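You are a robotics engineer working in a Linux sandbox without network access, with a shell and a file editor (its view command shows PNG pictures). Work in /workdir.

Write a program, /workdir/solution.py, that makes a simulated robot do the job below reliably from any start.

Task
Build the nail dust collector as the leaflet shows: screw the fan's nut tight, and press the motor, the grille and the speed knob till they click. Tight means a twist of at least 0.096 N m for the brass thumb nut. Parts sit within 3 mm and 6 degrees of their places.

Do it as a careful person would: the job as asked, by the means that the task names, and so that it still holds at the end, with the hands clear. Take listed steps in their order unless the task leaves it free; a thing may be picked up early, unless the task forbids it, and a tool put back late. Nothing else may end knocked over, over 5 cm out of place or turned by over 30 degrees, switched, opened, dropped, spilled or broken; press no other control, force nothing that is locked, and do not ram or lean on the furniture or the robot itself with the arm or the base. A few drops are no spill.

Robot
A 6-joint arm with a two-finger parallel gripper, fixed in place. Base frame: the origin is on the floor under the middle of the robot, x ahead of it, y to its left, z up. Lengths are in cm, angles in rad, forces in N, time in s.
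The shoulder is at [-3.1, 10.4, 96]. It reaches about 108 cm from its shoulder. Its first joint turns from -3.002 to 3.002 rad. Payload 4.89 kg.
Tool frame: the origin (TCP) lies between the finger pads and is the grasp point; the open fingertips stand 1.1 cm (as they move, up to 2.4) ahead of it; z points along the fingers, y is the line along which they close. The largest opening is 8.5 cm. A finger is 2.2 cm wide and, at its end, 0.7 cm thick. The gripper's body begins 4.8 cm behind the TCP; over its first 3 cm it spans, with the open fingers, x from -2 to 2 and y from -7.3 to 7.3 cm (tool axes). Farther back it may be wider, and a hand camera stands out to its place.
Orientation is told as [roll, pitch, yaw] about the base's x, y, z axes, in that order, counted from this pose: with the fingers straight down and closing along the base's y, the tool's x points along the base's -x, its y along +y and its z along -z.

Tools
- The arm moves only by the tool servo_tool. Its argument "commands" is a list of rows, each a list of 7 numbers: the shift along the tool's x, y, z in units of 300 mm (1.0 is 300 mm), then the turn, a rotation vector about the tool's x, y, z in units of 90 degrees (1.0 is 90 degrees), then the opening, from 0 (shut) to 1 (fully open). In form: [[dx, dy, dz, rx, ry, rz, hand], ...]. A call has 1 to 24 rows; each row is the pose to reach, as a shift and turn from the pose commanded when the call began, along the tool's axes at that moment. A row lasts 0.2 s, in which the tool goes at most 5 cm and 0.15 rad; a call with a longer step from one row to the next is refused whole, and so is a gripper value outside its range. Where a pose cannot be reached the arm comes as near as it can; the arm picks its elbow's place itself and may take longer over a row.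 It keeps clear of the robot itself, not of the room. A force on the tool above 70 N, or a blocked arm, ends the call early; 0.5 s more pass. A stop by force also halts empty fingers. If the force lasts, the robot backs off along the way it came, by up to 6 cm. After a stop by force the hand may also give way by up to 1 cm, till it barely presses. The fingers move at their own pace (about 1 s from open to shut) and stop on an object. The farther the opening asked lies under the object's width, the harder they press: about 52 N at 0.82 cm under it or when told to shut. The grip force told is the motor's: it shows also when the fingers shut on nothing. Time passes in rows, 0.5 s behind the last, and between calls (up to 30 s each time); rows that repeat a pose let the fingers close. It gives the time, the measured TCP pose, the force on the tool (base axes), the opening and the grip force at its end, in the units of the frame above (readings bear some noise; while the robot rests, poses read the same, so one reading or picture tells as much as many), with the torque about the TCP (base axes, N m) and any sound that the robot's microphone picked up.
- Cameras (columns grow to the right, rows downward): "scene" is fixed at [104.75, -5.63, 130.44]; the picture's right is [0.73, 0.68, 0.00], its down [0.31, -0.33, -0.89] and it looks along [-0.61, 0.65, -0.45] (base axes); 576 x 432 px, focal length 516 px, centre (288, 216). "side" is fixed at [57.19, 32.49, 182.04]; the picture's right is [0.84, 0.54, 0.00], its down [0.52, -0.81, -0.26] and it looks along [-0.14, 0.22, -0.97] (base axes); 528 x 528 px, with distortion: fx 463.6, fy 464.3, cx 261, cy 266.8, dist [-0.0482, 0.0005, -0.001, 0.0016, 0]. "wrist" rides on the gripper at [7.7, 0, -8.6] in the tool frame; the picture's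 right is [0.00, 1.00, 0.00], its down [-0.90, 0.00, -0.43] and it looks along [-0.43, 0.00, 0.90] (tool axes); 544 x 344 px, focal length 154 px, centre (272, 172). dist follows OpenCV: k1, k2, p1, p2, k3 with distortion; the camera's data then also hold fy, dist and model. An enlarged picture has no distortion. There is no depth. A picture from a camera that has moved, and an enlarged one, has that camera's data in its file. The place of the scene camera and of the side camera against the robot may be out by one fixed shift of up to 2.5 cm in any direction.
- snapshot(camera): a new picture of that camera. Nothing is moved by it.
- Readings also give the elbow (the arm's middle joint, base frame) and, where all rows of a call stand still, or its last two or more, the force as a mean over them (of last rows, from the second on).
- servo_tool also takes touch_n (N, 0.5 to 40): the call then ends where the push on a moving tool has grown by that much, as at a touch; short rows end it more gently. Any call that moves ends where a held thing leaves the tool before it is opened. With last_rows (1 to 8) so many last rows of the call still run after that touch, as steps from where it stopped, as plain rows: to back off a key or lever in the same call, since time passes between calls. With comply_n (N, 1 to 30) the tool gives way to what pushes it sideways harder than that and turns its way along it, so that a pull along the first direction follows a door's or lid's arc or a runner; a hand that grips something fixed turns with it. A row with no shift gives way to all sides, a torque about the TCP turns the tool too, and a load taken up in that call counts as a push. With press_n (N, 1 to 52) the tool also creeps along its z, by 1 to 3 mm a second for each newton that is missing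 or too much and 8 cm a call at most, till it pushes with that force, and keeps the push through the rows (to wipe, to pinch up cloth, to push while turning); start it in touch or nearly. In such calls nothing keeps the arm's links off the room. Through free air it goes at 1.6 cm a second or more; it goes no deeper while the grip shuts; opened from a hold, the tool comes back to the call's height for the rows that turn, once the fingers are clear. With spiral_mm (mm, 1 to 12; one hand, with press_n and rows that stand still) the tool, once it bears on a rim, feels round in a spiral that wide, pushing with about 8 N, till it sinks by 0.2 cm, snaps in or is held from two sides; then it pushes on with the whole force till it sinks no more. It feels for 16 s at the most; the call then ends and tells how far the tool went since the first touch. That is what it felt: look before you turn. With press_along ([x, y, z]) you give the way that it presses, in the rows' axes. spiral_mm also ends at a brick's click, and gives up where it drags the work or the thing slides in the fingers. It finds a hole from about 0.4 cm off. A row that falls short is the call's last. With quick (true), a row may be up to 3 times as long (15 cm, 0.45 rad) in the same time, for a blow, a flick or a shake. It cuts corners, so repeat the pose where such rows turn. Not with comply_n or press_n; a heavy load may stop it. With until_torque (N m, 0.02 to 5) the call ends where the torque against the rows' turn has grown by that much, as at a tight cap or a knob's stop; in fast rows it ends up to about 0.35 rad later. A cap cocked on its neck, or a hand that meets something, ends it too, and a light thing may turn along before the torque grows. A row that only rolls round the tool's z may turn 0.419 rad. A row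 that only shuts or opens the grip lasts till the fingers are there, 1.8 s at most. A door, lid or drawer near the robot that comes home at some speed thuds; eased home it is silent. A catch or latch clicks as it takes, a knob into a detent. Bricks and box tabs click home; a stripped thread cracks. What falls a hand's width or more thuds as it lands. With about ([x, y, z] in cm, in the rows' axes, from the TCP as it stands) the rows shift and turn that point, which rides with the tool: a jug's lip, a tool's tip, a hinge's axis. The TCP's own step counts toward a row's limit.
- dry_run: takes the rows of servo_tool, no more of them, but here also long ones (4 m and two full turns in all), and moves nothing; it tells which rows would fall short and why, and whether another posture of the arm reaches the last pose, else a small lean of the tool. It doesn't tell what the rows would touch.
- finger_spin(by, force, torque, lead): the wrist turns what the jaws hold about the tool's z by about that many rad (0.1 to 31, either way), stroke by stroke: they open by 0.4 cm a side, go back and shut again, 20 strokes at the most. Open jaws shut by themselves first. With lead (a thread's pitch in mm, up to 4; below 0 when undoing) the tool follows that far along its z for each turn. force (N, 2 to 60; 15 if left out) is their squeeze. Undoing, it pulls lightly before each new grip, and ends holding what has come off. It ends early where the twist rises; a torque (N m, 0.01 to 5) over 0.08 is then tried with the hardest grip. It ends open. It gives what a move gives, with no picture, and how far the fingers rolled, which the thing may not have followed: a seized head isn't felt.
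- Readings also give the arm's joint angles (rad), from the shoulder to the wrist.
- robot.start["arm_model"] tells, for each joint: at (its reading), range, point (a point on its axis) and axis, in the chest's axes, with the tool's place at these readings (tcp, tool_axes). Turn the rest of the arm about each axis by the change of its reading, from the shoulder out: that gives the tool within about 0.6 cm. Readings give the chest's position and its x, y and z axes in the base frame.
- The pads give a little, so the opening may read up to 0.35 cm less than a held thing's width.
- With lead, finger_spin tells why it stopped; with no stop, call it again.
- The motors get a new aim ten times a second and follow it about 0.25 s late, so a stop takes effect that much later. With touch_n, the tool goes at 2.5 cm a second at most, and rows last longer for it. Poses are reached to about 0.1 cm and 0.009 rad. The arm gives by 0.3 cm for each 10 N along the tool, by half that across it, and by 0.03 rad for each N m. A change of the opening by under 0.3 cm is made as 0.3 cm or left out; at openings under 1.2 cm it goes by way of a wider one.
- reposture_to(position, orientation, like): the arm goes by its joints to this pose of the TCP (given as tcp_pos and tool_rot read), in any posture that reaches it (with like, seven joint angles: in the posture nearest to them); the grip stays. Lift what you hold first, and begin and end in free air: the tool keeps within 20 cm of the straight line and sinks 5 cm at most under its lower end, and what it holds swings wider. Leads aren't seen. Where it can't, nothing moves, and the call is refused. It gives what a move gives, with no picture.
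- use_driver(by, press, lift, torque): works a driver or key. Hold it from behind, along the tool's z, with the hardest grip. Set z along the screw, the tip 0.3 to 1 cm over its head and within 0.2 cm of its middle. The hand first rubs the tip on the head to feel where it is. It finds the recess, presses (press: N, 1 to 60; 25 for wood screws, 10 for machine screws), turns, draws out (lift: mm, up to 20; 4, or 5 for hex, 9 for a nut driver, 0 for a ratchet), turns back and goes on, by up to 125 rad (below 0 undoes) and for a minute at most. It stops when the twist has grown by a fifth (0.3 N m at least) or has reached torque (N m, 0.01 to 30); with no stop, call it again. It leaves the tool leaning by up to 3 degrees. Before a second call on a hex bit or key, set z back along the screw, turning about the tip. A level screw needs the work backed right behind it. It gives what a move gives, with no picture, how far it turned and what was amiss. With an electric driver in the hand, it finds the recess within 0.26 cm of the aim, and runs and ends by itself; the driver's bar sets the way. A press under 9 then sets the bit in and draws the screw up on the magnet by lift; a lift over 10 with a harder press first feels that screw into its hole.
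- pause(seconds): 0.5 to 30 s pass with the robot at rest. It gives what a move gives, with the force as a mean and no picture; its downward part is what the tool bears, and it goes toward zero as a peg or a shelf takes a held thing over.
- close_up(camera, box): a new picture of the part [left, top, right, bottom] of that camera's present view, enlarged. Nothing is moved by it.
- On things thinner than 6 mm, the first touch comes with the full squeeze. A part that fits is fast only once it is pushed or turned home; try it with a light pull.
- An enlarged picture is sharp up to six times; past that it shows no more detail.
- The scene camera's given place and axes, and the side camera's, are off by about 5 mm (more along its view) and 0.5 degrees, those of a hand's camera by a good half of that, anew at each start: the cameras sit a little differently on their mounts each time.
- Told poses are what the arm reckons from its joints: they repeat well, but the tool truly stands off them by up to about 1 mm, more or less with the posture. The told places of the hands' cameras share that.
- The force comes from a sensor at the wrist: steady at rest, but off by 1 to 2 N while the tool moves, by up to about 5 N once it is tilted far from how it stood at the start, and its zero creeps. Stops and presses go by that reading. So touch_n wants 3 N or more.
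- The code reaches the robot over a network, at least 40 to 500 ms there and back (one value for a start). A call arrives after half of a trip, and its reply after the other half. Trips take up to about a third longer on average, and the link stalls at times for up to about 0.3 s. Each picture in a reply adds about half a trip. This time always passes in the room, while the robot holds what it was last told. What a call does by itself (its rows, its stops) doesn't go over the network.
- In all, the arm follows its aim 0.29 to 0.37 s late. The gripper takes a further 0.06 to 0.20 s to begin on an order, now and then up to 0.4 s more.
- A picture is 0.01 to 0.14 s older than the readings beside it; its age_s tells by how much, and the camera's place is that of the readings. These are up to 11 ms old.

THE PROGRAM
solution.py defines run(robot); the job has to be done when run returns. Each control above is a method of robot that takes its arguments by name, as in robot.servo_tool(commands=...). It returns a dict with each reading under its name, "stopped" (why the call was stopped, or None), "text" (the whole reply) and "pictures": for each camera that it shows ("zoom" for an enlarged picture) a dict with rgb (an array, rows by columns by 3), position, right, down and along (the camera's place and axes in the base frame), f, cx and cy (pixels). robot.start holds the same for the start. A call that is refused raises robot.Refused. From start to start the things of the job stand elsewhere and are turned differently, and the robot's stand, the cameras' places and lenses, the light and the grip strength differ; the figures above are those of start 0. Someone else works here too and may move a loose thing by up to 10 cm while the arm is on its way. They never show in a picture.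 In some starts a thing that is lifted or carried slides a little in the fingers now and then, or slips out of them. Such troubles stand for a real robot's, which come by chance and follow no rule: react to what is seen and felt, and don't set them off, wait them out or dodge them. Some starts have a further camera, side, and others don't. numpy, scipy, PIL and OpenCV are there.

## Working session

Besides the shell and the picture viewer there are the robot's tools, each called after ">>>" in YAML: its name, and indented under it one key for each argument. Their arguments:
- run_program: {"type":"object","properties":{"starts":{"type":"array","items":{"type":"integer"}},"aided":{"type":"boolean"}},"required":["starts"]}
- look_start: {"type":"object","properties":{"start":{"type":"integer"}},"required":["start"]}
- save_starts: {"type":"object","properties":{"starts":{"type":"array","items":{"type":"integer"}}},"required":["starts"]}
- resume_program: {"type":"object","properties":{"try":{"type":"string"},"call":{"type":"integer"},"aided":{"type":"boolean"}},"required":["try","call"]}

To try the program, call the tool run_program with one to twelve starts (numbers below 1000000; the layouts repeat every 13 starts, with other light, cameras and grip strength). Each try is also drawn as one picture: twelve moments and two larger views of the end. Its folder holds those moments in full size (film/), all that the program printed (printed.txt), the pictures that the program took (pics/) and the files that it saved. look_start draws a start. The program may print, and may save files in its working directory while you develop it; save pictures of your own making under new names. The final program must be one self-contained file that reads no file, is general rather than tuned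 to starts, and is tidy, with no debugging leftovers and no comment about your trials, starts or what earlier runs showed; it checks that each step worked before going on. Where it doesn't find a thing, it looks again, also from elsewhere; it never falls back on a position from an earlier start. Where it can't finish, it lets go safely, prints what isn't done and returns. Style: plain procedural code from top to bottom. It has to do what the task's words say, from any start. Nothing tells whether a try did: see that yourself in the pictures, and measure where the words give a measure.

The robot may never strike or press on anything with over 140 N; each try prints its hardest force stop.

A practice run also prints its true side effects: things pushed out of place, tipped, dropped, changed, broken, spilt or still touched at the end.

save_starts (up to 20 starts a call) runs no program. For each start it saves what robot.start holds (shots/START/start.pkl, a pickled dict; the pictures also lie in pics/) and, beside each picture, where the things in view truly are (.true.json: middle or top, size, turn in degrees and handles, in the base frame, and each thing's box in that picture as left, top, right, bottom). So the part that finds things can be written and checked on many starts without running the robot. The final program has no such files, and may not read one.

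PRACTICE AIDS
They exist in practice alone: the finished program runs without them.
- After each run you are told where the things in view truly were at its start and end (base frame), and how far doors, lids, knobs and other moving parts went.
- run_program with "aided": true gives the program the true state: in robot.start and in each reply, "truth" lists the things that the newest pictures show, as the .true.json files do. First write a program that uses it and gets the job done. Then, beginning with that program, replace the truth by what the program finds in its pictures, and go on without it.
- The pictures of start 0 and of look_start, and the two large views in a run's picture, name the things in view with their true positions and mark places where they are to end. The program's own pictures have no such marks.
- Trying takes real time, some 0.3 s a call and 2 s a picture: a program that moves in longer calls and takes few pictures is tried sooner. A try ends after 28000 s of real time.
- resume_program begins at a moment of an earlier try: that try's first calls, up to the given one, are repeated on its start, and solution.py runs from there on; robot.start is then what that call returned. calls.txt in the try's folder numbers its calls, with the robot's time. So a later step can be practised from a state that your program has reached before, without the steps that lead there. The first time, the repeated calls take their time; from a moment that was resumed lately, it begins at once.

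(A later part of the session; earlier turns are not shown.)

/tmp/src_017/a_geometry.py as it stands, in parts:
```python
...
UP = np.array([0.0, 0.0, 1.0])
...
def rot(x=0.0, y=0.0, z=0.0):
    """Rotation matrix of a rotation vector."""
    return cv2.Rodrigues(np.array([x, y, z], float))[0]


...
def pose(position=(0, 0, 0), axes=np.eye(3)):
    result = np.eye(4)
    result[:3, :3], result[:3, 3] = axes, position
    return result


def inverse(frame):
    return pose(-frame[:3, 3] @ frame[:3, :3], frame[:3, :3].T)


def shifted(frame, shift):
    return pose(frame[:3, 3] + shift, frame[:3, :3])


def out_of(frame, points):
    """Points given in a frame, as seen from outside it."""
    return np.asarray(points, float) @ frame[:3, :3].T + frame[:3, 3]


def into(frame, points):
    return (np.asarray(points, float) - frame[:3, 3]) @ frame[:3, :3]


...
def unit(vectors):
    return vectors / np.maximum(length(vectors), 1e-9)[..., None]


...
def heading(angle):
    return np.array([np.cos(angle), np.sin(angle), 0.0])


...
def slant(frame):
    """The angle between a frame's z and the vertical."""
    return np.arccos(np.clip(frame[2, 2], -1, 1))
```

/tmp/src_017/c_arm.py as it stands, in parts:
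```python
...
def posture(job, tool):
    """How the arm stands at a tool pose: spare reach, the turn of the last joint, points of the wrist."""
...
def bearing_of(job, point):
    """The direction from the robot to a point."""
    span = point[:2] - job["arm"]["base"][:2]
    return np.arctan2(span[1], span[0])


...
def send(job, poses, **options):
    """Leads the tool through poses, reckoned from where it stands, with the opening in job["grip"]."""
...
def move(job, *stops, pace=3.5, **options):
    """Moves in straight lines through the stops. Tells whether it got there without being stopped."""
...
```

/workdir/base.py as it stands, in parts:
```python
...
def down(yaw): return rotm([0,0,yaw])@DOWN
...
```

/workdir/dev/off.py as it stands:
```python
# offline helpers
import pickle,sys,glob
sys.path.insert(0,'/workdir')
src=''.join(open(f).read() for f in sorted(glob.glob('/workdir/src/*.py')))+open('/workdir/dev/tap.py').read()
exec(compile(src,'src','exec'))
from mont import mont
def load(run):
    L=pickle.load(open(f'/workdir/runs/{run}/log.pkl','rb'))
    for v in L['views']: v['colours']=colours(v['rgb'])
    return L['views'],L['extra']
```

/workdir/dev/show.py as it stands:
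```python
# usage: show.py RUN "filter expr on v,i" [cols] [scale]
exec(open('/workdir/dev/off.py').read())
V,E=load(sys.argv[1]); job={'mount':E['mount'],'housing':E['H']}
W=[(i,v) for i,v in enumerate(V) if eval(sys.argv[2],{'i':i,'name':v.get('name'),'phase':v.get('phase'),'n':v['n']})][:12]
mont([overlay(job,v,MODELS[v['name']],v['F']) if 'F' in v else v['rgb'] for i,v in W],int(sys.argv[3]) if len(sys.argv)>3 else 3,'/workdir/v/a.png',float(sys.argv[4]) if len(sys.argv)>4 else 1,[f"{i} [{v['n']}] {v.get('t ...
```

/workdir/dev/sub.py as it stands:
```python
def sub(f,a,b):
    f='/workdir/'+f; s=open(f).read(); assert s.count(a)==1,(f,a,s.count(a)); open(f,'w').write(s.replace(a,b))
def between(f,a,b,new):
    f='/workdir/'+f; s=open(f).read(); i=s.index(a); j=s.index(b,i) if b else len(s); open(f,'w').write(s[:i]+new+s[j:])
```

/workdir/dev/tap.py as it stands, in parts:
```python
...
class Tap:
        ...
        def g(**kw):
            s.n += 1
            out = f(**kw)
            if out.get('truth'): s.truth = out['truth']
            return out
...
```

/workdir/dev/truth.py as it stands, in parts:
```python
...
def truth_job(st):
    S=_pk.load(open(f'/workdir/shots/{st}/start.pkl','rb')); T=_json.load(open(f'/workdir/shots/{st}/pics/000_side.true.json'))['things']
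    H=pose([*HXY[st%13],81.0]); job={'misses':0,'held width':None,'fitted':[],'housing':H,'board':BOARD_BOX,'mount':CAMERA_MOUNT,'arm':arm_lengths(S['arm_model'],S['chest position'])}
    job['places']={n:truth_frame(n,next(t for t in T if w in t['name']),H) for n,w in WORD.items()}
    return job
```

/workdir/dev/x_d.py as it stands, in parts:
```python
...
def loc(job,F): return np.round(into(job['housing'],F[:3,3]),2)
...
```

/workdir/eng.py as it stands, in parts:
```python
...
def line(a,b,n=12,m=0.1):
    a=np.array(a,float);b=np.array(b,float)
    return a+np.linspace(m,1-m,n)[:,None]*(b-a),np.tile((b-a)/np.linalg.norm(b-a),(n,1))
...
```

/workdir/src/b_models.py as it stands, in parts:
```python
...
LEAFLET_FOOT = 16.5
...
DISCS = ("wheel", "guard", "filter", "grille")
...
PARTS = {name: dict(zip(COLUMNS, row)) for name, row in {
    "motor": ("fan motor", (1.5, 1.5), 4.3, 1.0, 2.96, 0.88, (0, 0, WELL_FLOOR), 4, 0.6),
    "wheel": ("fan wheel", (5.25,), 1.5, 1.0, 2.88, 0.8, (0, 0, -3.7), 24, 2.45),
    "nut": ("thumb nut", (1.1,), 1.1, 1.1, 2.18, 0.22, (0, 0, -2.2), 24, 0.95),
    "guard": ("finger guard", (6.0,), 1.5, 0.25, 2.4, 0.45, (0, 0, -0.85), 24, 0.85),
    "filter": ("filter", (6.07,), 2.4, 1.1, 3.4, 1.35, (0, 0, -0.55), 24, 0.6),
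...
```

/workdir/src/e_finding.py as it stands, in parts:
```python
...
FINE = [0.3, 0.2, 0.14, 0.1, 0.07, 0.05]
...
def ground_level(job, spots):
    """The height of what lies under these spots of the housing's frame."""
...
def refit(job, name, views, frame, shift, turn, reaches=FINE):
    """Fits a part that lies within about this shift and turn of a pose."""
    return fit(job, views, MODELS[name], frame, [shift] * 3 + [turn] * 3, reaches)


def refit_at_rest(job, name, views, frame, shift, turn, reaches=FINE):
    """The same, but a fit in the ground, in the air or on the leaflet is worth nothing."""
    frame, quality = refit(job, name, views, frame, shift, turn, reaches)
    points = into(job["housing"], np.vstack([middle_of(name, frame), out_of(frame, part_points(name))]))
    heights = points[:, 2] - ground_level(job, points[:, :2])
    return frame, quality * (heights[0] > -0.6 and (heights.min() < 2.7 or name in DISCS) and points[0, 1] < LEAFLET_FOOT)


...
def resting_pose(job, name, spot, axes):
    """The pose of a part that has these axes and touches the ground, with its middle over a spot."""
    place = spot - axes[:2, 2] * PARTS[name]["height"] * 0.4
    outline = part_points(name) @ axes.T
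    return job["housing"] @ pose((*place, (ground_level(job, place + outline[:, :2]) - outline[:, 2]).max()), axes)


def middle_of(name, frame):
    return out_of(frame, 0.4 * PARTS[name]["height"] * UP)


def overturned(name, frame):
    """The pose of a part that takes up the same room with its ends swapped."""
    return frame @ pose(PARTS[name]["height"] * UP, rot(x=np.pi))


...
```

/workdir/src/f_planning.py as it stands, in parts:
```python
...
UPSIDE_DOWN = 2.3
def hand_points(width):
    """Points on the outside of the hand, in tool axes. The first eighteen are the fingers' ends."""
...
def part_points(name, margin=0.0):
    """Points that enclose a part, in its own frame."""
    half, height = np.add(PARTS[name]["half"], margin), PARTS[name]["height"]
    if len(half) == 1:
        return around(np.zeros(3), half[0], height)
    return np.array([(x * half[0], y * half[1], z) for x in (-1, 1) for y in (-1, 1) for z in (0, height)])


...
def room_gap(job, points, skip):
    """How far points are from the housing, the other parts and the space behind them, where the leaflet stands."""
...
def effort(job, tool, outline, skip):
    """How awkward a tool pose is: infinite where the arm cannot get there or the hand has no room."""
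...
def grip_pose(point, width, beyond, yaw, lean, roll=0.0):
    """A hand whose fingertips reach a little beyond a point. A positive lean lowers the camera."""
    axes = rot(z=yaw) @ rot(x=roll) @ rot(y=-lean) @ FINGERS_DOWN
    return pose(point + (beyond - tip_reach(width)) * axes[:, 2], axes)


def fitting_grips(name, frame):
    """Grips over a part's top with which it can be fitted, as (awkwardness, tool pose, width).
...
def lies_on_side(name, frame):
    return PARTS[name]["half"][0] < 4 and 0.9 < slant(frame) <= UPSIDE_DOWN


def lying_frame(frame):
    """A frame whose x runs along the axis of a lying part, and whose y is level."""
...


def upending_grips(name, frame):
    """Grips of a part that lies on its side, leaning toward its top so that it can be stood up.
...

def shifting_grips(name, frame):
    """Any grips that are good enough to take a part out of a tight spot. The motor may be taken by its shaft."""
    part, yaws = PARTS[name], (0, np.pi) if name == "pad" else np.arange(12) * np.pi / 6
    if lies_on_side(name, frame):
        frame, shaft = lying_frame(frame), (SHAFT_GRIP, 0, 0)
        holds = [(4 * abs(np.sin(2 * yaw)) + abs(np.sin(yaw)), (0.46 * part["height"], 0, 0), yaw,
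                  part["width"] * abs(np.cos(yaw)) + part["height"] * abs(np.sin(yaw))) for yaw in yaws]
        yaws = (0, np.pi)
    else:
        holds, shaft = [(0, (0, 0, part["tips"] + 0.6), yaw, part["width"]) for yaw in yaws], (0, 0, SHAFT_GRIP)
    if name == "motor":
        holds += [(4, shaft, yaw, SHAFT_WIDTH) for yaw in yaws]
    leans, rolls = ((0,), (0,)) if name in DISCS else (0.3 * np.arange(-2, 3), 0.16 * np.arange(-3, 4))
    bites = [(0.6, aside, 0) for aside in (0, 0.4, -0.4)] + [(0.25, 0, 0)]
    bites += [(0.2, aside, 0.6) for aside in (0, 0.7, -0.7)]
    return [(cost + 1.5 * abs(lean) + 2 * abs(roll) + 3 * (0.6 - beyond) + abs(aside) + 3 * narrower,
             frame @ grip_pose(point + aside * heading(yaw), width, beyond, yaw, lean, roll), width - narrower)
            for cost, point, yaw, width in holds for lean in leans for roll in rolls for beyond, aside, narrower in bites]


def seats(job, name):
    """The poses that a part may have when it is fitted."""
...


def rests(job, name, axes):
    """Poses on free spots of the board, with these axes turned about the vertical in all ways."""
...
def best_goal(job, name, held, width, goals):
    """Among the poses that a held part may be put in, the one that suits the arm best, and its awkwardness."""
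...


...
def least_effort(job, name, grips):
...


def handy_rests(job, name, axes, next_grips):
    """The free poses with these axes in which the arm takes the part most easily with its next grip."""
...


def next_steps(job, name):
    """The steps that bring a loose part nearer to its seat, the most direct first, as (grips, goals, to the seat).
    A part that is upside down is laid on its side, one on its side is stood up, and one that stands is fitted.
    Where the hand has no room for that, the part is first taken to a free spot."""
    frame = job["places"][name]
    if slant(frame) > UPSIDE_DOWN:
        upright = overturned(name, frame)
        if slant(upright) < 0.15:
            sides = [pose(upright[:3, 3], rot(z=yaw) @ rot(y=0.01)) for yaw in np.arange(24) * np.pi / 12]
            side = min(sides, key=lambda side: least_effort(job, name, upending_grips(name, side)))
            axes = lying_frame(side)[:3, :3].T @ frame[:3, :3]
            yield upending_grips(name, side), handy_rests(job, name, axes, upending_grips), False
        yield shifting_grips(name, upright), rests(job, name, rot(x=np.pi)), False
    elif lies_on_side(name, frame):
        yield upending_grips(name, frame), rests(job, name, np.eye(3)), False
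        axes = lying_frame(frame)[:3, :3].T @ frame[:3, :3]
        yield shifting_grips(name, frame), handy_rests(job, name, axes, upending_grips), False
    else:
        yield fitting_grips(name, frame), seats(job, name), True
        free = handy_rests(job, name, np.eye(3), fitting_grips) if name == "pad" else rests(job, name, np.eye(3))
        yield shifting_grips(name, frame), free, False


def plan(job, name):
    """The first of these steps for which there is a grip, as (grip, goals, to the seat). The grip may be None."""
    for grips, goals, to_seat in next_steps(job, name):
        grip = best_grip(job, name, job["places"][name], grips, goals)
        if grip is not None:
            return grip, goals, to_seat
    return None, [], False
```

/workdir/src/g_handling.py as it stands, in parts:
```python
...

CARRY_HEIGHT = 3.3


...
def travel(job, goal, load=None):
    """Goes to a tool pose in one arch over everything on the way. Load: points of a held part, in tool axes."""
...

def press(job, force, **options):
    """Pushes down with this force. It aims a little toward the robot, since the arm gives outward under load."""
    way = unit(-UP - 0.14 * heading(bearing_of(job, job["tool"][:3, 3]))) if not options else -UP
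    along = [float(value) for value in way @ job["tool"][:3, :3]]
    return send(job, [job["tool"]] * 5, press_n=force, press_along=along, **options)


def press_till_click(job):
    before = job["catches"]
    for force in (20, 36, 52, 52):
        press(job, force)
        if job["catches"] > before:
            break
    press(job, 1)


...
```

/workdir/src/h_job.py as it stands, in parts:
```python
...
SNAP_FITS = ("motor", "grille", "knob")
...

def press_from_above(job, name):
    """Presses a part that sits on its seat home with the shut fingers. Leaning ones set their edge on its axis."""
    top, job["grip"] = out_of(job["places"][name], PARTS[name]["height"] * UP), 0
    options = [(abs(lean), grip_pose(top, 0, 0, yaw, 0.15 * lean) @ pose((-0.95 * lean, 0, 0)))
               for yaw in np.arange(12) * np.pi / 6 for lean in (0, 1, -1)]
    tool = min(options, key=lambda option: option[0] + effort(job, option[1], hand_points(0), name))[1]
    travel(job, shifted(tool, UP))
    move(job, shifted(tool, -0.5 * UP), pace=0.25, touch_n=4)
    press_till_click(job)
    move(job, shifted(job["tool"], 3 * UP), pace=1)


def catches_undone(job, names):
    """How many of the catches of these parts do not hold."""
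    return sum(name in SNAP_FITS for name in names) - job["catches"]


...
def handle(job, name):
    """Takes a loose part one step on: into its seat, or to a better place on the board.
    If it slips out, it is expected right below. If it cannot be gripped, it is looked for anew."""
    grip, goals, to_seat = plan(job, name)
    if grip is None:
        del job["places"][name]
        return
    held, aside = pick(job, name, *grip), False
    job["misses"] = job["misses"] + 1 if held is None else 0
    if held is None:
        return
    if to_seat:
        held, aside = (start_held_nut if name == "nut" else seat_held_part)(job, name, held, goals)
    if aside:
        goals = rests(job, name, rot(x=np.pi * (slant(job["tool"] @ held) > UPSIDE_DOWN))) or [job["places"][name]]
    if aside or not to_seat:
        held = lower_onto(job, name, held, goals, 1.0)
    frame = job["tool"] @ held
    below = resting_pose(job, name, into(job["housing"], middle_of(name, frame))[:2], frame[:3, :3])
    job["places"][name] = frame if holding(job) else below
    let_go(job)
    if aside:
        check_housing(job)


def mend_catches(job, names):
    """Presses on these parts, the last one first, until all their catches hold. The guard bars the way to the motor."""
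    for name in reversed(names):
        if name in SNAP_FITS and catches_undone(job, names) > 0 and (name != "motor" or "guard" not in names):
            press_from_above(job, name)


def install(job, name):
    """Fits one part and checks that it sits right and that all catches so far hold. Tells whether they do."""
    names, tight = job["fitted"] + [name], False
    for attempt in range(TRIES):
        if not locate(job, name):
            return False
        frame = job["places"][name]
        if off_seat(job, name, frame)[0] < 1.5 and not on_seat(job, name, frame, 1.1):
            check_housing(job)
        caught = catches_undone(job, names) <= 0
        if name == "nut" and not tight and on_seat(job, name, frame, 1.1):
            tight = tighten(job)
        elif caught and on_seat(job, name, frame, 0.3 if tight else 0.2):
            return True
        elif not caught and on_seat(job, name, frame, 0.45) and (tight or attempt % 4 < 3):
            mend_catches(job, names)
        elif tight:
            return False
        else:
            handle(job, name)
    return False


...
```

View /workdir/v/a.png

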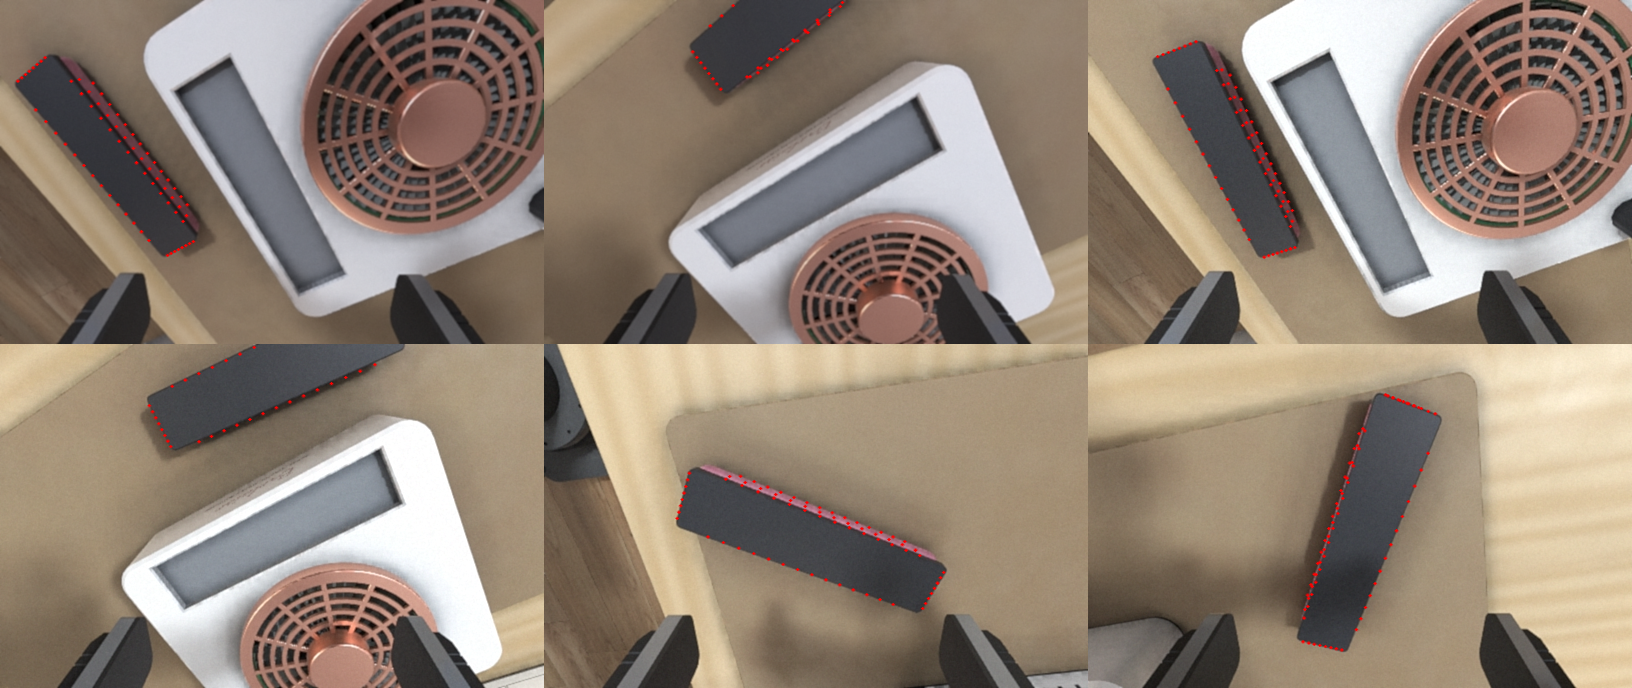

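```bash
cd /workdir && python3 - <<'E'
exec(open('dev/sub.py').read())
f='src/f_planning.py'
sub(f,'''def shifting_grips(name, frame):''','''def end_grips(name, frame):
    """Grips of the pad that lean out over one of its ends, so that it can be swung end over end."""
    width, lean = PARTS[name]["width"], 1.0
    return [(0, frame @ pose(axes=rot(z=end)) @ grip_pose(np.array([4.5, 0, 1.3]), width, 0, yaw, way * lean), width)
            for end in (0, np.pi) for yaw, way in ((np.pi, 1), (0, -1))]


def shifting_grips(name, frame):''')
between(f,'def next_steps','def plan','''def righting_steps(job, name, frame):
    """The steps for a part that is upside down. The pad is set on one end at a slope, from where it tips onto
    its base. A small part is laid on its side."""
    upright = overturned(name, frame)
    if name == "pad":
        slopes = [rest for slope in (0.95, -0.95) for rest in rests(job, name, rot(y=slope))]
        yield end_grips(name, upright), slopes, False
    elif name not in DISCS and slant(upright) < 0.15:
        sides = [pose(upright[:3, 3], rot(z=yaw) @ rot(y=0.01)) for yaw in np.arange(24) * np.pi / 12]
        side = min(sides, key=lambda side: least_effort(job, name, upending_grips(name, side)))
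        axes = lying_frame(side)[:3, :3].T @ frame[:3, :3]
        yield upending_grips(name, side), handy_rests(job, name, axes, upending_grips), False
    free = handy_rests(job, name, rot(x=np.pi), lambda name, rest: end_grips(name, overturned(name, rest)))
    yield shifting_grips(name, upright), free if name == "pad" else rests(job, name, rot(x=np.pi)), False


def next_steps(job, name):
    """The steps that bring a loose part nearer to its seat, the most direct first, as (grips, goals, to the seat).
    A part on its side is stood up, and one that stands is fitted.
    Where the hand has no room for that, the part is first taken to a free spot."""
    frame = job["places"][name]
    if slant(frame) > UPSIDE_DOWN:
        yield from righting_steps(job, name, frame)
    elif lies_on_side(name, frame):
        yield upending_grips(name, frame), rests(job, name, np.eye(3)), False
        axes = lying_frame(frame)[:3, :3].T @ frame[:3, :3]
        yield shifting_grips(name, frame), handy_rests(job, name, axes, upending_grips), False
    else:
        yield fitting_grips(name, frame), seats(job, name), True
        free = handy_rests(job, name, np.eye(3), fitting_grips) if name == "pad" else rests(job, name, np.eye(3))
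        yield shifting_grips(name, frame), free, False


''')
E
cat > /tmp/padplan.py <<'E'
exec(open('/workdir/dev/off.py').read()); exec(open('/workdir/dev/truth.py').read())
import time
R=np.random.default_rng(1)
for st in range(13):
  for k in range(2):
    job=truth_job(st); name='pad'; job['fitted']=list(PARTS)[:7]
    for n in job['fitted']: job['places'][n]=seats(job,n)[0]
    spot=np.array([R.uniform(-10,10),R.uniform(-21,-15.5)]); F=resting_pose(job,name,spot,rot(z=R.normal(0,.3))@rot(x=np.pi)); job['places'][name]=F; line=[]; t=time.time()
    for _ in range(3):
        F=job['places'][name]; g,goals,final=plan(job,name)
        if g is None: line.append('NONE'); break
        held=inverse(g[0])@F; G,c=best_goal(job,name,held,g[1],goals); T=G@inverse(held)
        line.append(f"{np.degrees(np.arccos(-g[0][2,2])):.0f}/{posture(job,g[0])['roll']:.1f}>{np.round(into(job['housing'],G[:3,3])[:2])} slant {slant(G):.2f} {np.degrees(np.arccos(-T[2,2])):.0f}/{posture(job,T)['roll']:.1f} |")
        job['places'][name]=G
        if slant(G)<2: break
    print(st,np.round(spot),' '.join(line),round(time.time()-t,1))
E
OMP_NUM_THREADS=1 python3 /tmp/padplan.py
```

```text
0 [  0. -16.] 18/0.5>[-24. -15.] slant 3.14 18/-1.1 | 57/-0.5>[-23. -15.] slant 0.95 68/-0.0 | 0.3
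0 [  9. -19.] 57/-2.7>[-23. -15.] slant 0.95 68/-0.0 | 0.1
1 [  7. -19.] 57/-2.5>[-19. -17.] slant 0.95 68/0.0 | 0.0
1 [ -9. -17.] 57/-2.2>[-19. -17.] slant 0.95 68/0.0 | 0.0
2 [ -3. -17.] 18/0.7>[-24. -15.] slant 3.14 18/-1.2 | 57/-0.5>[-23.  -5.] slant 0.95 68/-0.0 | 0.3
2 [ -1. -20.] 57/0.2>[-23.  -5.] slant 0.95 68/-0.0 | 0.1
3 [ -6. -20.] 57/0.3>[-23. -15.] slant 0.95 68/0.0 | 0.1
3 [ -4. -18.] 57/-2.7>[-23. -15.] slant 0.95 68/0.0 | 0.1
4 [  9. -17.] 18/0.7>[-24. -15.] slant 3.14 18/-1.0 | 57/-0.4>[-19. -17.] slant 0.95 68/0.0 | 0.3
4 [ -4. -20.] 57/0.3>[-19. -17.] slant 0.95 68/0.0 | 0.0
5 [ -8. -18.] 57/-2.1>[-23. -11.] slant 0.95 68/-0.0 | 0.1
5 [  2. -16.] 18/0.3>[-24. -15.] slant 3.14 18/-1.2 | 57/-0.5>[-23. -11.] slant 0.95 68/-0.0 | 0.3
6 [  1. -18.] 57/-2.5>[-23. -11.] slant 0.95 68/-0.0 | 0.1
6 [  3. -16.] 57/0.4>[-23. -11.] slant 0.95 68/-0.0 | 0.1
7 [ -5. -16.] 57/-2.2>[-23. -15.] slant 0.95 68/0.0 | 0.0
7 [  0. -17.] 57/0.4>[-23. -15.] slant 0.95 68/0.0 | 0.0
8 [  6. -17.] 18/0.5>[-24. -15.] slant 3.14 18/-1.1 | 57/-0.4>[-23. -15.] slant 0.95 68/0.0 | 0.3
8 [ -6. -17.] 57/-1.9>[-23. -15.] slant 0.95 68/0.0 | 0.0
9 [ -8. -16.] 34/0.5>[-24. -15.] slant 3.14 34/-1.4 | 57/-0.5>[-23.  -1.] slant 0.95 68/-0.0 | 0.3
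9 [  8. -18.] 0/0.6>[-24. -15.] slant 3.14 0/-1.2 | 57/-0.5>[-23.  -1.] slant 0.95 68/-0.0 | 0.3
10 [-10. -17.] 57/0.4>[-23.  -1.] slant 0.95 68/-0.0 | 0.1
10 [  7. -19.] 0/0.6>[-24. -15.] slant 3.14 0/-1.3 | 57/-0.6>[-23.  -1.] slant 0.95 68/-0.0 | 0.3
11 [  3. -17.] 57/0.6>[-23.  -5.] slant 0.95 68/-0.0 | 0.1
11 [ -7. -18.] 57/0.3>[-23.  -5.] slant 0.95 68/-0.0 | 0.0
12 [ -2. -18.] 57/-2.6>[-23.  -5.] slant 0.95 68/-0.0 | 0.1
12 [  3. -16.] 57/0.4>[-23.  -5.] slant 0.95 68/-0.0 | 0.1
```

```bash
cd /workdir && python3 - <<'E'
exec(open('dev/sub.py').read())
f='src/f_planning.py'
between(f,'def end_grips','def shifting_grips','''def end_grips(name, frame):
    """Grips of the overturned pad that lean out over one of its ends, so that it can be swung end over end."""
    width, point = PARTS[name]["width"], np.array([4.5, 0, 1.3])
    return [(0, overturned(name, frame) @ pose(axes=rot(z=end)) @ grip_pose(point, width, 0, yaw, lean), width)
            for end in (0, np.pi) for yaw, lean in ((np.pi, 1.0), (0, -1.0))]


''')
between(f,'def righting_steps','def next_steps','''def righting_steps(job, name, frame):
    """The steps for a part that is upside down. The pad is set on one end at a slope, from where it tips onto
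    its base. A small part is laid on its side."""
    upright, free = overturned(name, frame), rests(job, name, rot(x=np.pi))
    if name == "pad":
        yield end_grips(name, frame), rests(job, name, rot(y=0.95)) + rests(job, name, rot(y=-0.95)), False
        free = handy_rests(job, name, rot(x=np.pi), end_grips)
    elif name not in DISCS and slant(upright) < 0.15:
        sides = [pose(upright[:3, 3], rot(z=yaw) @ rot(y=0.01)) for yaw in np.arange(24) * np.pi / 12]
        side = min(sides, key=lambda side: least_effort(job, name, upending_grips(name, side)))
        axes = lying_frame(side)[:3, :3].T @ frame[:3, :3]
        yield upending_grips(name, side), handy_rests(job, name, axes, upending_grips), False
    yield shifting_grips(name, upright), free, False


''')
f='src/g_handling.py'
between(f,'def press(job','def press_till_click','''def touch_with_fingers(job, name, point):
    """Lowers the shut fingers onto a part at about this point. Leaning fingers touch it with their edge."""
    options = [(abs(lean), grip_pose(point, 0, 0, yaw, 0.15 * lean) @ pose((-0.95 * lean, 0, 0)))
               for yaw in np.arange(12) * np.pi / 6 for lean in (0, 1, -1)]
    tool = min(options, key=lambda option: option[0] + effort(job, option[1], hand_points(0), name))[1]
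    job["grip"] = 0
    travel(job, shifted(tool, max(1.0, job["housing"][2, 3] + CARRY_HEIGHT - point[2]) * UP))
    move(job, shifted(tool, -UP), pace=0.25, touch_n=4)


def drag_clear(job, name):
    """Drags a part that cannot be gripped a little way toward more room, with the shut fingers on its top."""
    middle = middle_of(name, job["places"][name])
    ways = np.array([heading(angle) for angle in np.arange(12) * np.pi / 6 + job["misses"]])
    ground = ground_level(job, into(job["housing"], np.vstack([middle, middle + DRAG * ways]))[:, :2])
    way = ways[np.argmax(room_gap(job, middle + DRAG * ways, name) - np.abs(ground[1:] - ground[0]))]
    touch_with_fingers(job, name, middle + 0.4 * way + 0.3 * PARTS[name]["height"] * UP)
    send(job, [shifted(job["tool"], share * DRAG * way) for share in np.linspace(0, 1, 12)], press_n=6, touch_n=15)
    move(job, shifted(job["tool"], 3 * UP), pace=1)
    job["places"][name] = shifted(job["places"][name], DRAG / 2 * way)


def press(job, force, **options):
    """Pushes down with this force. It aims a little toward the robot, since the arm gives outward under load."""
    way = unit(-UP - 0.14 * heading(bearing_of(job, job["tool"][:3, 3]))) if not options else -UP
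    along = [float(value) for value in way @ job["tool"][:3, :3]]
    return send(job, [job["tool"]] * 5, press_n=force, press_along=along, **options)


''')
sub(f,'CARRY_HEIGHT = 3.3\n','CARRY_HEIGHT, DRAG = 3.3, 2.2\n')
f='src/h_job.py'
between(f,'def press_from_above','def catches_undone','')
between(f,'def mend_catches','def install','''def mend_catches(job, names):
    """Presses on these parts with the shut fingers, the last one first, until all their catches hold.
    The guard bars the way to the motor."""
    for name in reversed(names):
        if name in SNAP_FITS and catches_undone(job, names) > 0 and (name != "motor" or "guard" not in names):
            touch_with_fingers(job, name, out_of(job["places"][name], PARTS[name]["height"] * UP))
            press_till_click(job)
            move(job, shifted(job["tool"], 3 * UP), pace=1)


''')
sub(f,'''    If it slips out, it is expected right below. If it cannot be gripped, it is looked for anew."""
    grip, goals, to_seat = plan(job, name)
    if grip is None:
        del job["places"][name]
        return
''','''    If it slips out, it is expected right below. If it cannot be gripped, it is dragged to where it can."""
    grip, goals, to_seat = plan(job, name)
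    if grip is None or job["misses"] % 4 == 3:
        job["misses"] += 1
        drag_clear(job, name)
        return
''')
E
for r in 42 45 47 52; do echo == $r; grep -n "look\|plan\|FAILED\|DROP" runs/021_start$r/dev.txt | awk -v k=$r '1' | grep -B2 -m2 "plan None\|FAILED\|pad look True q0.[45]" | cut -c1-130 | head -8; done; grep -n "pad" runs/021_start42/dev.txt | head -8 | cut -c1-130
```

```text
== 42
111:[341] pad look False q0.15 at [ 0.07 -9.3  -0.13] slant 0.07 ('err', array([5.48, 9.2 , 6.1 ]), 180)
112:[345] pad look False q0.29 at [-0.29  1.08 -0.48] slant 0.14 ('err', array([ 5.15, 19.5 ,  5.75]), 180)
114:[359] pad look True q0.46 at [ -5.26 -18.87  -5.69] slant 0.00 ('err', array([ 0.08, -0.25,  0.54]), 180)
115:  plan lean 0 roll 0.8 w 3.4 final
116:  [361] pick FAILED preq 0.02 w 4.65
== 45
111:[342] knob look True q0.74 at [7.89 3.33 1.03] slant 1.56 ('err', array([-0.02,  0.01,  0.09]), 90)
112:  plan lean 0 roll 0.5 w 2.695448267190433 REST
113:  [346] pick FAILED preq 0.70 w 3.84
114:[350] knob look True q0.77 at [7.88 3.34 1.06] slant 1.57 ('err', array([-0.03,  0.02,  0.12]), 90)
115:  plan lean 0 roll 0.5 w 2.695448267190433 REST
116:  [354] pick FAILED preq 0.76 w 3.88
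== 47
54:[187] nut look True q0.72 at [-2.29 -3.71 -2.14] slant 1.52 ('err', array([ 0.09, -0.03,  0.08]), 88)
55:  plan lean 25 roll -0.8 w 0.5000000000000003 REST
56:  [192] pick FAILED preq 0.77 w 1.68
57:[197] nut look True q0.70 at [-2.27 -3.71 -2.14] slant 1.53 ('err', array([ 0.01, -0.02,  0.17]), 88)
58:  plan lean 25 roll -0.8 w 0.5000000000000003 REST
59:  [202] pick FAILED preq 0.72 w 1.64
== 52
22:[76] motor look False q0.15 at [3.27 0.34 1.64] slant 1.36 ('err', array([ 2.32, -1.49,  6.36]), 114)
23:[80] motor look True q0.73 at [ 3.6  -0.01 -3.49] slant 1.97 ('err', array([-0.03, -0.06, -0.05]), 114)
24:  plan None REST
--
38:[118] motor look False q0.27 at [ 5.82  1.71 -0.44] slant 1.76 ('err', array([ 0.73, -0.76,  3.43]), 114)
39:[122] motor look True q0.75 at [ 3.59 -0.02 -3.52] slant 1.97 ('err', array([-0.05, -0.06, -0.08]), 114)
40:  plan None REST
98:[300] pad look True q0.84 at [ -6.38 -18.47  -6.18] slant 0.00 ('err', array([ 0.07, -0.04,  0.05]), 0)
101:  DROP pad row 5 at [ -6.35 -11.19   6.77] 
103:[311] pad look False q0.27 at [-4.9  -8.42  7.55] slant 1.11 ('err', array([ 0.59,  9.09, 13.1 ]), 180)
104:[317] survey3 pad #0 [-0.88  0.65  5.25] 0.98
105:[325] pad look False q0.31 at [-3.15  2.71  2.96] slant 0.57 ('err', array([ 2.79, 21.85,  9.  ]), 180)
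106:[325] survey3 pad #1 [ -5.11 -18.52  -5.5 ] 0.14
107:[329] pad look False q0.49 at [ -5.27 -18.92  -5.89] slant 0.07 ('err', array([ 0.07, -0.2 ,  0.34]), 180)
108:[329] survey3 pad #2 [ 6.09 -8.25  7.1 ] 1.19
```

```bash
cd /workdir && cat >> dev/x_d.py <<'E'
_drag=drag_clear
def drag_clear(job,name):
    _drag(job,name); print(f"  [{job['robot'].n}] DRAG {name} tool {loc(job,job['tool'])}")
E
cat > /tmp/body.py <<'E'
def body(job):
    job['places']['pad']=shifted(seats(job,'pad')[0],UP)
    print('done',install(job,'pad'))
E
python3 dev/mkres.py 021_start42 7 3 /tmp/body.py
```

```text
(no output)
```

>>> resume_program:
  try: "021_start42"
  call: 311
  aided: true

```text
start 42: the program ran to its end; ended at 966 s after 80 calls; force stops 0; side effects: none; picture: runs/026_start42/film.png
truly, at the start (base frame, cm): fan wheel middle [13.0, 51.6, 75.5], turned -6.0 degrees; finger guard middle [66.0, 66.5, 75.5], turned 0.0 degrees; pleated filter middle [13.7, 67.5, 76.0], turned 120.0 degrees; wrist pad middle [35.5, 47.3, 76.0], turned 3.0 degrees; fan motor middle [29.1, 61.9, 76.3], turned 63.0 degrees; brass thumb nut middle [44.5, 41.6, 74.5], turned 1.0 degrees; top grille middle [65.8, 50.7, 75.9], turned 0.0 degrees; speed knob middle [56.8, 58.0, 75.7], turned 0.0 degrees; dust collector housing middle [42.0, 63.4, 78.4], turned 0.0 degrees; brown parts board middle [42.0, 58.5, 74.4], turned 0.0 degrees
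truly, at the end (base frame, cm): fan wheel middle [42.1, 65.8, 78.1], turned -37.0 degrees; finger guard middle [42.1, 65.7, 80.8], turned 0.0 degrees; pleated filter middle [42.0, 65.7, 81.6], turned 90.0 degrees; wrist pad middle [42.0, 56.4, 81.5], turned 0.0 degrees; fan motor middle [42.0, 65.7, 77.6], turned 91.0 degrees; brass thumb nut middle [42.0, 65.7, 79.4], turned -70.0 degrees; top grille middle [42.0, 65.7, 82.1], turned 15.0 degrees; speed knob middle [50.3, 70.7, 82.0], turned 22.0 degrees; dust collector housing middle [42.0, 63.4, 78.4], turned 0.0 degrees; brown parts board middle [42.0, 58.5, 74.4], turned 0.0 degrees; dust collector leaflet middle [55.3, 87.4, 87.3], turned 5.0 degrees
done True 79
```

```bash
cd /workdir && cat $(ls -d runs/*_start42 | tail -1)/dev.txt | cut -c1-200 | head -50
```

```text
housing [42.1   65.684 80.987] -0.008199908105642284
[9] pad look True q0.88 at [ 0.08 -9.3  -0.08] slant 3.13 ('err', array([5.51, 9.29, 3.66]), 180)
  check_housing [0. 0. 0.] 0.0
  plan None REST
  [17] DRAG pad tool [-1.02 -8.64  4.66]
[29] pad look False q0.40 at [-0.39  0.38  8.41] slant 1.09 ('err', array([ 4.83, 20.04, 13.98]), 180)
[35] survey3 pad #0 [ -5.32 -18.68  -3.66] 3.13
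[39] pad look True q0.79 at [ -5.33 -18.69  -3.76] slant 3.10 ('err', array([ 0.03, -0.01, -0.03]), 180)
  plan lean 58 roll -2.3 w 3.4 REST
  [46] pick ok preq 0.85 w 3.39
  [50] hand q0.70 [-0.06  0.04  0.2 ] [-0.001  0.013  0.01 ]
  [52] touch  [-23.3  -14.97  -0.16] F [-1.8  0.8 -3.8]
[62] pad look True q0.78 at [-24.96 -18.04  -6.26] slant 0.00 ('err', array([ 0.1 , -0.05, -0.02]), 0)
  plan lean 0 roll 0.0 w 3.4 final
  [67] pick ok preq 0.83 w 3.39
  [70] hand q0.68 [-0.01 -0.02 -0.  ] [-0.     0.005  0.012]
  [72] touch  [-0.   -9.32 -0.67] F [-0.5 -0.9  0. ]
  [73] press 7  [-0.01 -9.33 -0.69] F [ 0.2 -0.6  6. ]
[79] pad look True q0.94 at [-0.02 -9.35 -0.74] slant 0.00 ('err', array([ 0.01, -0.06, -0.  ]), 0)
done True
END [42.0, 63.4, 78.4]0.0 motor[ 0.    0.02 -3.4 ]0 wheel[ 0.1   0.12 -2.9 ]0 nut[ 0.    0.02 -1.6 ]0 guard[ 0.1   0.02 -0.2 ]0 filter[0.   0.02 0.6 ]0 grille[0.   0.02 1.1 ]0 knob[8.3  5.02 1.  ]0 pa
```

```bash
cd /workdir && python3 - <<'E'
exec(open('dev/sub.py').read())
f='src/e_finding.py'
between(f,'def refit_at_rest','def levelled','''def refit_at_rest(job, name, views, frame, shift, turn, reaches=FINE):
    """The same, but a fit in the ground, in the air or on the leaflet is worth nothing."""
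    frame, quality = refit(job, name, views, frame, shift, turn, reaches)
    outline = into(job["housing"], out_of(frame, part_points(name)))
    points = np.vstack([outline.mean(0), outline])
    heights = points[:, 2] - ground_level(job, points[:, :2])
    sunk = heights[0] < min(PARTS[name]["height"] / 2, *PARTS[name]["half"]) - 1.15
    aloft = heights.min() > 2.7 and name not in DISCS
    return frame, 0.0 if sunk or aloft or points[0, 1] > LEAFLET_FOOT else quality


''')
E
cat > /tmp/body.py <<'E'
def body(job):
    job['places']['motor']=GUESS
    print('done',install(job,'motor'))
E
python3 - <<'E'
exec(open('/workdir/dev/off.py').read())
for run,n,name in (('021_start52',80,'motor'),('021_start47',187,'nut'),('021_start45',342,'knob')):
    V,E=load(run); F=next(v['F'] for v in V if v['n']==n)
    open(f'/tmp/body_{name}.py','w').write(f"def body(job):\n    job['places']['{name}']=np.array({F.tolist()})\n    print('done',install(job,'{name}'))\n")
E
python3 dev/mkres.py 021_start52 0 0 /tmp/body_motor.py
```

```text
(no output)
```

>>> resume_program:
  try: "021_start52"
  call: 80
  aided: true

```text
start 52: the program ran to its end; ended at 781 s after 174 calls; force stops 0; side effects: none; picture: runs/027_start52/film.png
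truly, at the start (base frame, cm): fan wheel middle [17.2, 53.7, 75.5], turned 59.0 degrees; finger guard middle [73.8, 74.2, 75.5], turned -142.0 degrees; pleated filter middle [26.1, 73.0, 76.0], turned -57.0 degrees; wrist pad middle [36.9, 51.1, 76.0], turned -148.0 degrees; fan motor middle [51.3, 45.2, 76.1], turned -123.0 degrees; brass thumb nut middle [57.7, 53.0, 75.3], turned 67.0 degrees; top grille middle [71.6, 51.8, 75.9], turned 50.0 degrees; speed knob middle [60.3, 66.6, 75.7], turned 88.0 degrees; brown parts board middle [47.0, 63.5, 74.4], turned 0.0 degrees
truly, at the end (base frame, cm): fan wheel middle [17.2, 53.7, 75.5], turned 59.0 degrees; finger guard middle [73.8, 74.2, 75.5], turned -142.0 degrees; pleated filter middle [26.1, 73.0, 76.0], turned -57.0 degrees; wrist pad middle [36.9, 51.1, 76.0], turned -148.0 degrees; fan motor middle [50.5, 72.0, 76.9], turned 21.0 degrees; brass thumb nut middle [57.7, 53.0, 75.3], turned 67.0 degrees; top grille middle [71.6, 51.8, 75.9], turned 50.0 degrees; speed knob middle [60.3, 66.6, 75.7], turned 88.0 degrees; dust collector housing middle [47.0, 68.4, 78.4], turned 0.0 degrees; brown parts board middle [47.0, 63.5, 74.4], turned 0.0 degrees; dust collector leaflet middle [36.0, 94.4, 87.3], turned -6.0 degrees
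done False 173
```

```bash
cd /workdir && cat $(ls -d runs/*_start52 | tail -1)/dev.txt | cut -c1-200 | head -50
```

```text
housing [46.958 70.644 80.977] 0.00619996027874301
[5] motor look True q0.72 at [ 3.6  -0.01 -3.48] slant 1.97 ('err', array([-0.04, -0.06, -0.04]), 114)
  plan None REST
  [10] DRAG motor tool [0.77 0.36 2.75]
[14] motor look True q0.68 at [ 3.68 -0.31 -3.66] slant 1.86 ('err', array([-0.07, -0.  , -0.09]), 106)
  plan lean 26 roll -1.2 w 0.20000000000000007 REST
  [19] pick FAILED preq 0.55 w 1.4
[23] motor look True q0.71 at [ 3.65 -0.3  -3.64] slant 1.85 ('err', array([-0.09,  0.01, -0.05]), 106)
  plan lean 26 roll -1.2 w 0.20000000000000007 REST
  [28] pick FAILED preq 0.60 w 1.44
[32] motor look True q0.73 at [ 3.68 -0.3  -3.64] slant 1.84 ('err', array([-0.09,  0.01, -0.04]), 106)
  plan lean 26 roll -1.2 w 0.20000000000000007 REST
  [37] DRAG motor tool [0.7  0.36 2.58]
[41] motor look False q0.29 at [ 4.64 -0.32 -3.44] slant 1.98 ('err', array([ 0.85, -0.07, -0.12]), 99)
[47] survey3 motor #0 [10.41 12.83 -4.12] 1.59
[51] motor look False q0.25 at [ 7.72 13.57 -6.3 ] slant 0.35 ('err', array([ 4.31, 11.43, -0.1 ]), 99)
[51] survey3 motor #1 [19.25  3.78 -3.16] 1.82
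[55] motor look False q0.28 at [22.66  4.3  -6.04] slant 0.25 ('err', array([19.62,  2.35,  0.22]), 99)
[55] survey3 motor #2 [13.71 -3.07 -6.65] 0.05
[59] motor look False q0.19 at [11.53 -3.81 -7.07] slant 0.11 ('err', array([ 8.84, -5.26, -0.76]), 99)
[59] survey3 motor #3 [ 9.97 16.98 -3.45] 2.32
[63] motor look False q0.27 at [ 9.22 16.57 -5.54] slant 0.71 ('err', array([ 5.47, 13.86,  0.27]), 99)
[63] survey3 motor #4 [ 7.14 10.42  2.78] 2.25
[68] motor look False q0.16 at [ 4.46  8.83 -4.47] slant 0.11 ('err', array([1.25, 7.21, 1.85]), 99)
[68] survey3 motor #5 [ 3.71 -0.29 -3.9 ] 1.68
[73] motor look True q0.72 at [ 3.87 -0.41 -3.83] slant 1.73 ('err', array([-0.08, -0.08,  0.01]), 99)
  plan lean 20 roll -1.3 w 0.20000000000000007 REST
  [77] pick FAILED preq 0.57 w 1.4
[81] motor look True q0.73 at [ 3.86 -0.42 -3.84] slant 1.73 ('err', array([-0.08, -0.08, -0.01]), 100)
  plan lean 20 roll 2.0 w 0.20000000000000007 REST
  [85] pick FAILED preq 0.77 w 1.44
[89] motor look True q0.75 at [ 3.86 -0.58 -3.96] slant 1.66 ('err', array([-0.02,  0.01, -0.07]), 95)
  plan lean 22 roll 1.9 w 0.20000000000000007 REST
  [94] pick FAILED preq 0.76 w 1.4
[98] motor look True q0.76 at [ 3.88 -0.71 -4.1 ] slant 1.59 ('err', array([-0.08, -0.1 , -0.07]), 91)
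  plan lean 18 roll 2.0 w 0.20000000000000007 REST
  [103] DRAG motor tool [0.55 0.52 2.17]
[107] motor look True q0.74 at [ 3.96 -0.75 -4.15] slant 1.60 ('err', array([-0.05, -0.02, -0.14]), 91)
  plan lean 18 roll 2.0 w 0.20000000000000007 REST
  [111] pick FAILED preq 0.77 w 1.4
[115] motor look True q0.75 at [ 3.92 -0.76 -4.14] slant 1.59 ('err', array([-0.07, -0.02, -0.1 ]), 91)
  plan lean 18 roll 2.1 w 0.20000000000000007 REST
  [120] pick FAILED preq 0.76 w 1.4
[124] motor look True q0.74 at [ 3.93 -0.75 -4.13] slant 1.59 ('err', array([-0.04,  0.01, -0.1 ]), 91)
  plan lean 28 roll -1.1 w 0.20000000000000007 REST
  [128] pick FAILED preq 0.67 w 1.37
[132] motor look True q0.77 at [ 3.98 -0.73 -4.07] slant 1.59 ('err', array([-0.06, -0.07, -0.05]), 91)
  plan lean 28 roll 2.1 w 0.20000000000000007 REST
  [137] DRAG motor tool [ 0.92 -0.37  2.64]
[141] motor look True q0.74 at [ 4.05 -0.72 -4.12] slant 1.57 ('err', array([-0.06,  0.02, -0.05]), 90)
```

```bash
cd /workdir && python3 dev/show.py 027_start52 "n in (3,5,17,41,139,141)"; tail -12 runs/027_start52/dev.txt | cut -c1-170
```

```text
  [146] pick FAILED preq 0.64 w 1.37
[150] motor look True q0.75 at [ 4.15 -0.62 -4.1 ] slant 1.60 ('err', array([-0.05, -0.08, -0.07]), 91)
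  plan None REST
  [155] DRAG motor tool [1.07 0.01 2.55]
[159] motor look True q0.75 at [ 4.27 -0.67 -4.16] slant 1.57 ('err', array([-0.06, -0.  , -0.09]), 90)
  plan None REST
  [164] DRAG motor tool [1.19 0.09 2.72]
[168] motor look True q0.75 at [ 4.3  -0.63 -4.15] slant 1.58 ('err', array([-0.05, -0.06, -0.09]), 90)
  plan None REST
  [173] DRAG motor tool [1.11 0.26 2.52]
done False
END [47.0, 68.4, 78.4]0.0 motor[ 3.5   1.32 -4.1 ]90 wheel[-29.8  -16.98  -5.5 ]0 nut[ 10.7  -17.68  -5.7 ]0 guard[26.8   3.52 -5.5 ]0 filter[-20.9    2.32  -5.  ]0 grill
```

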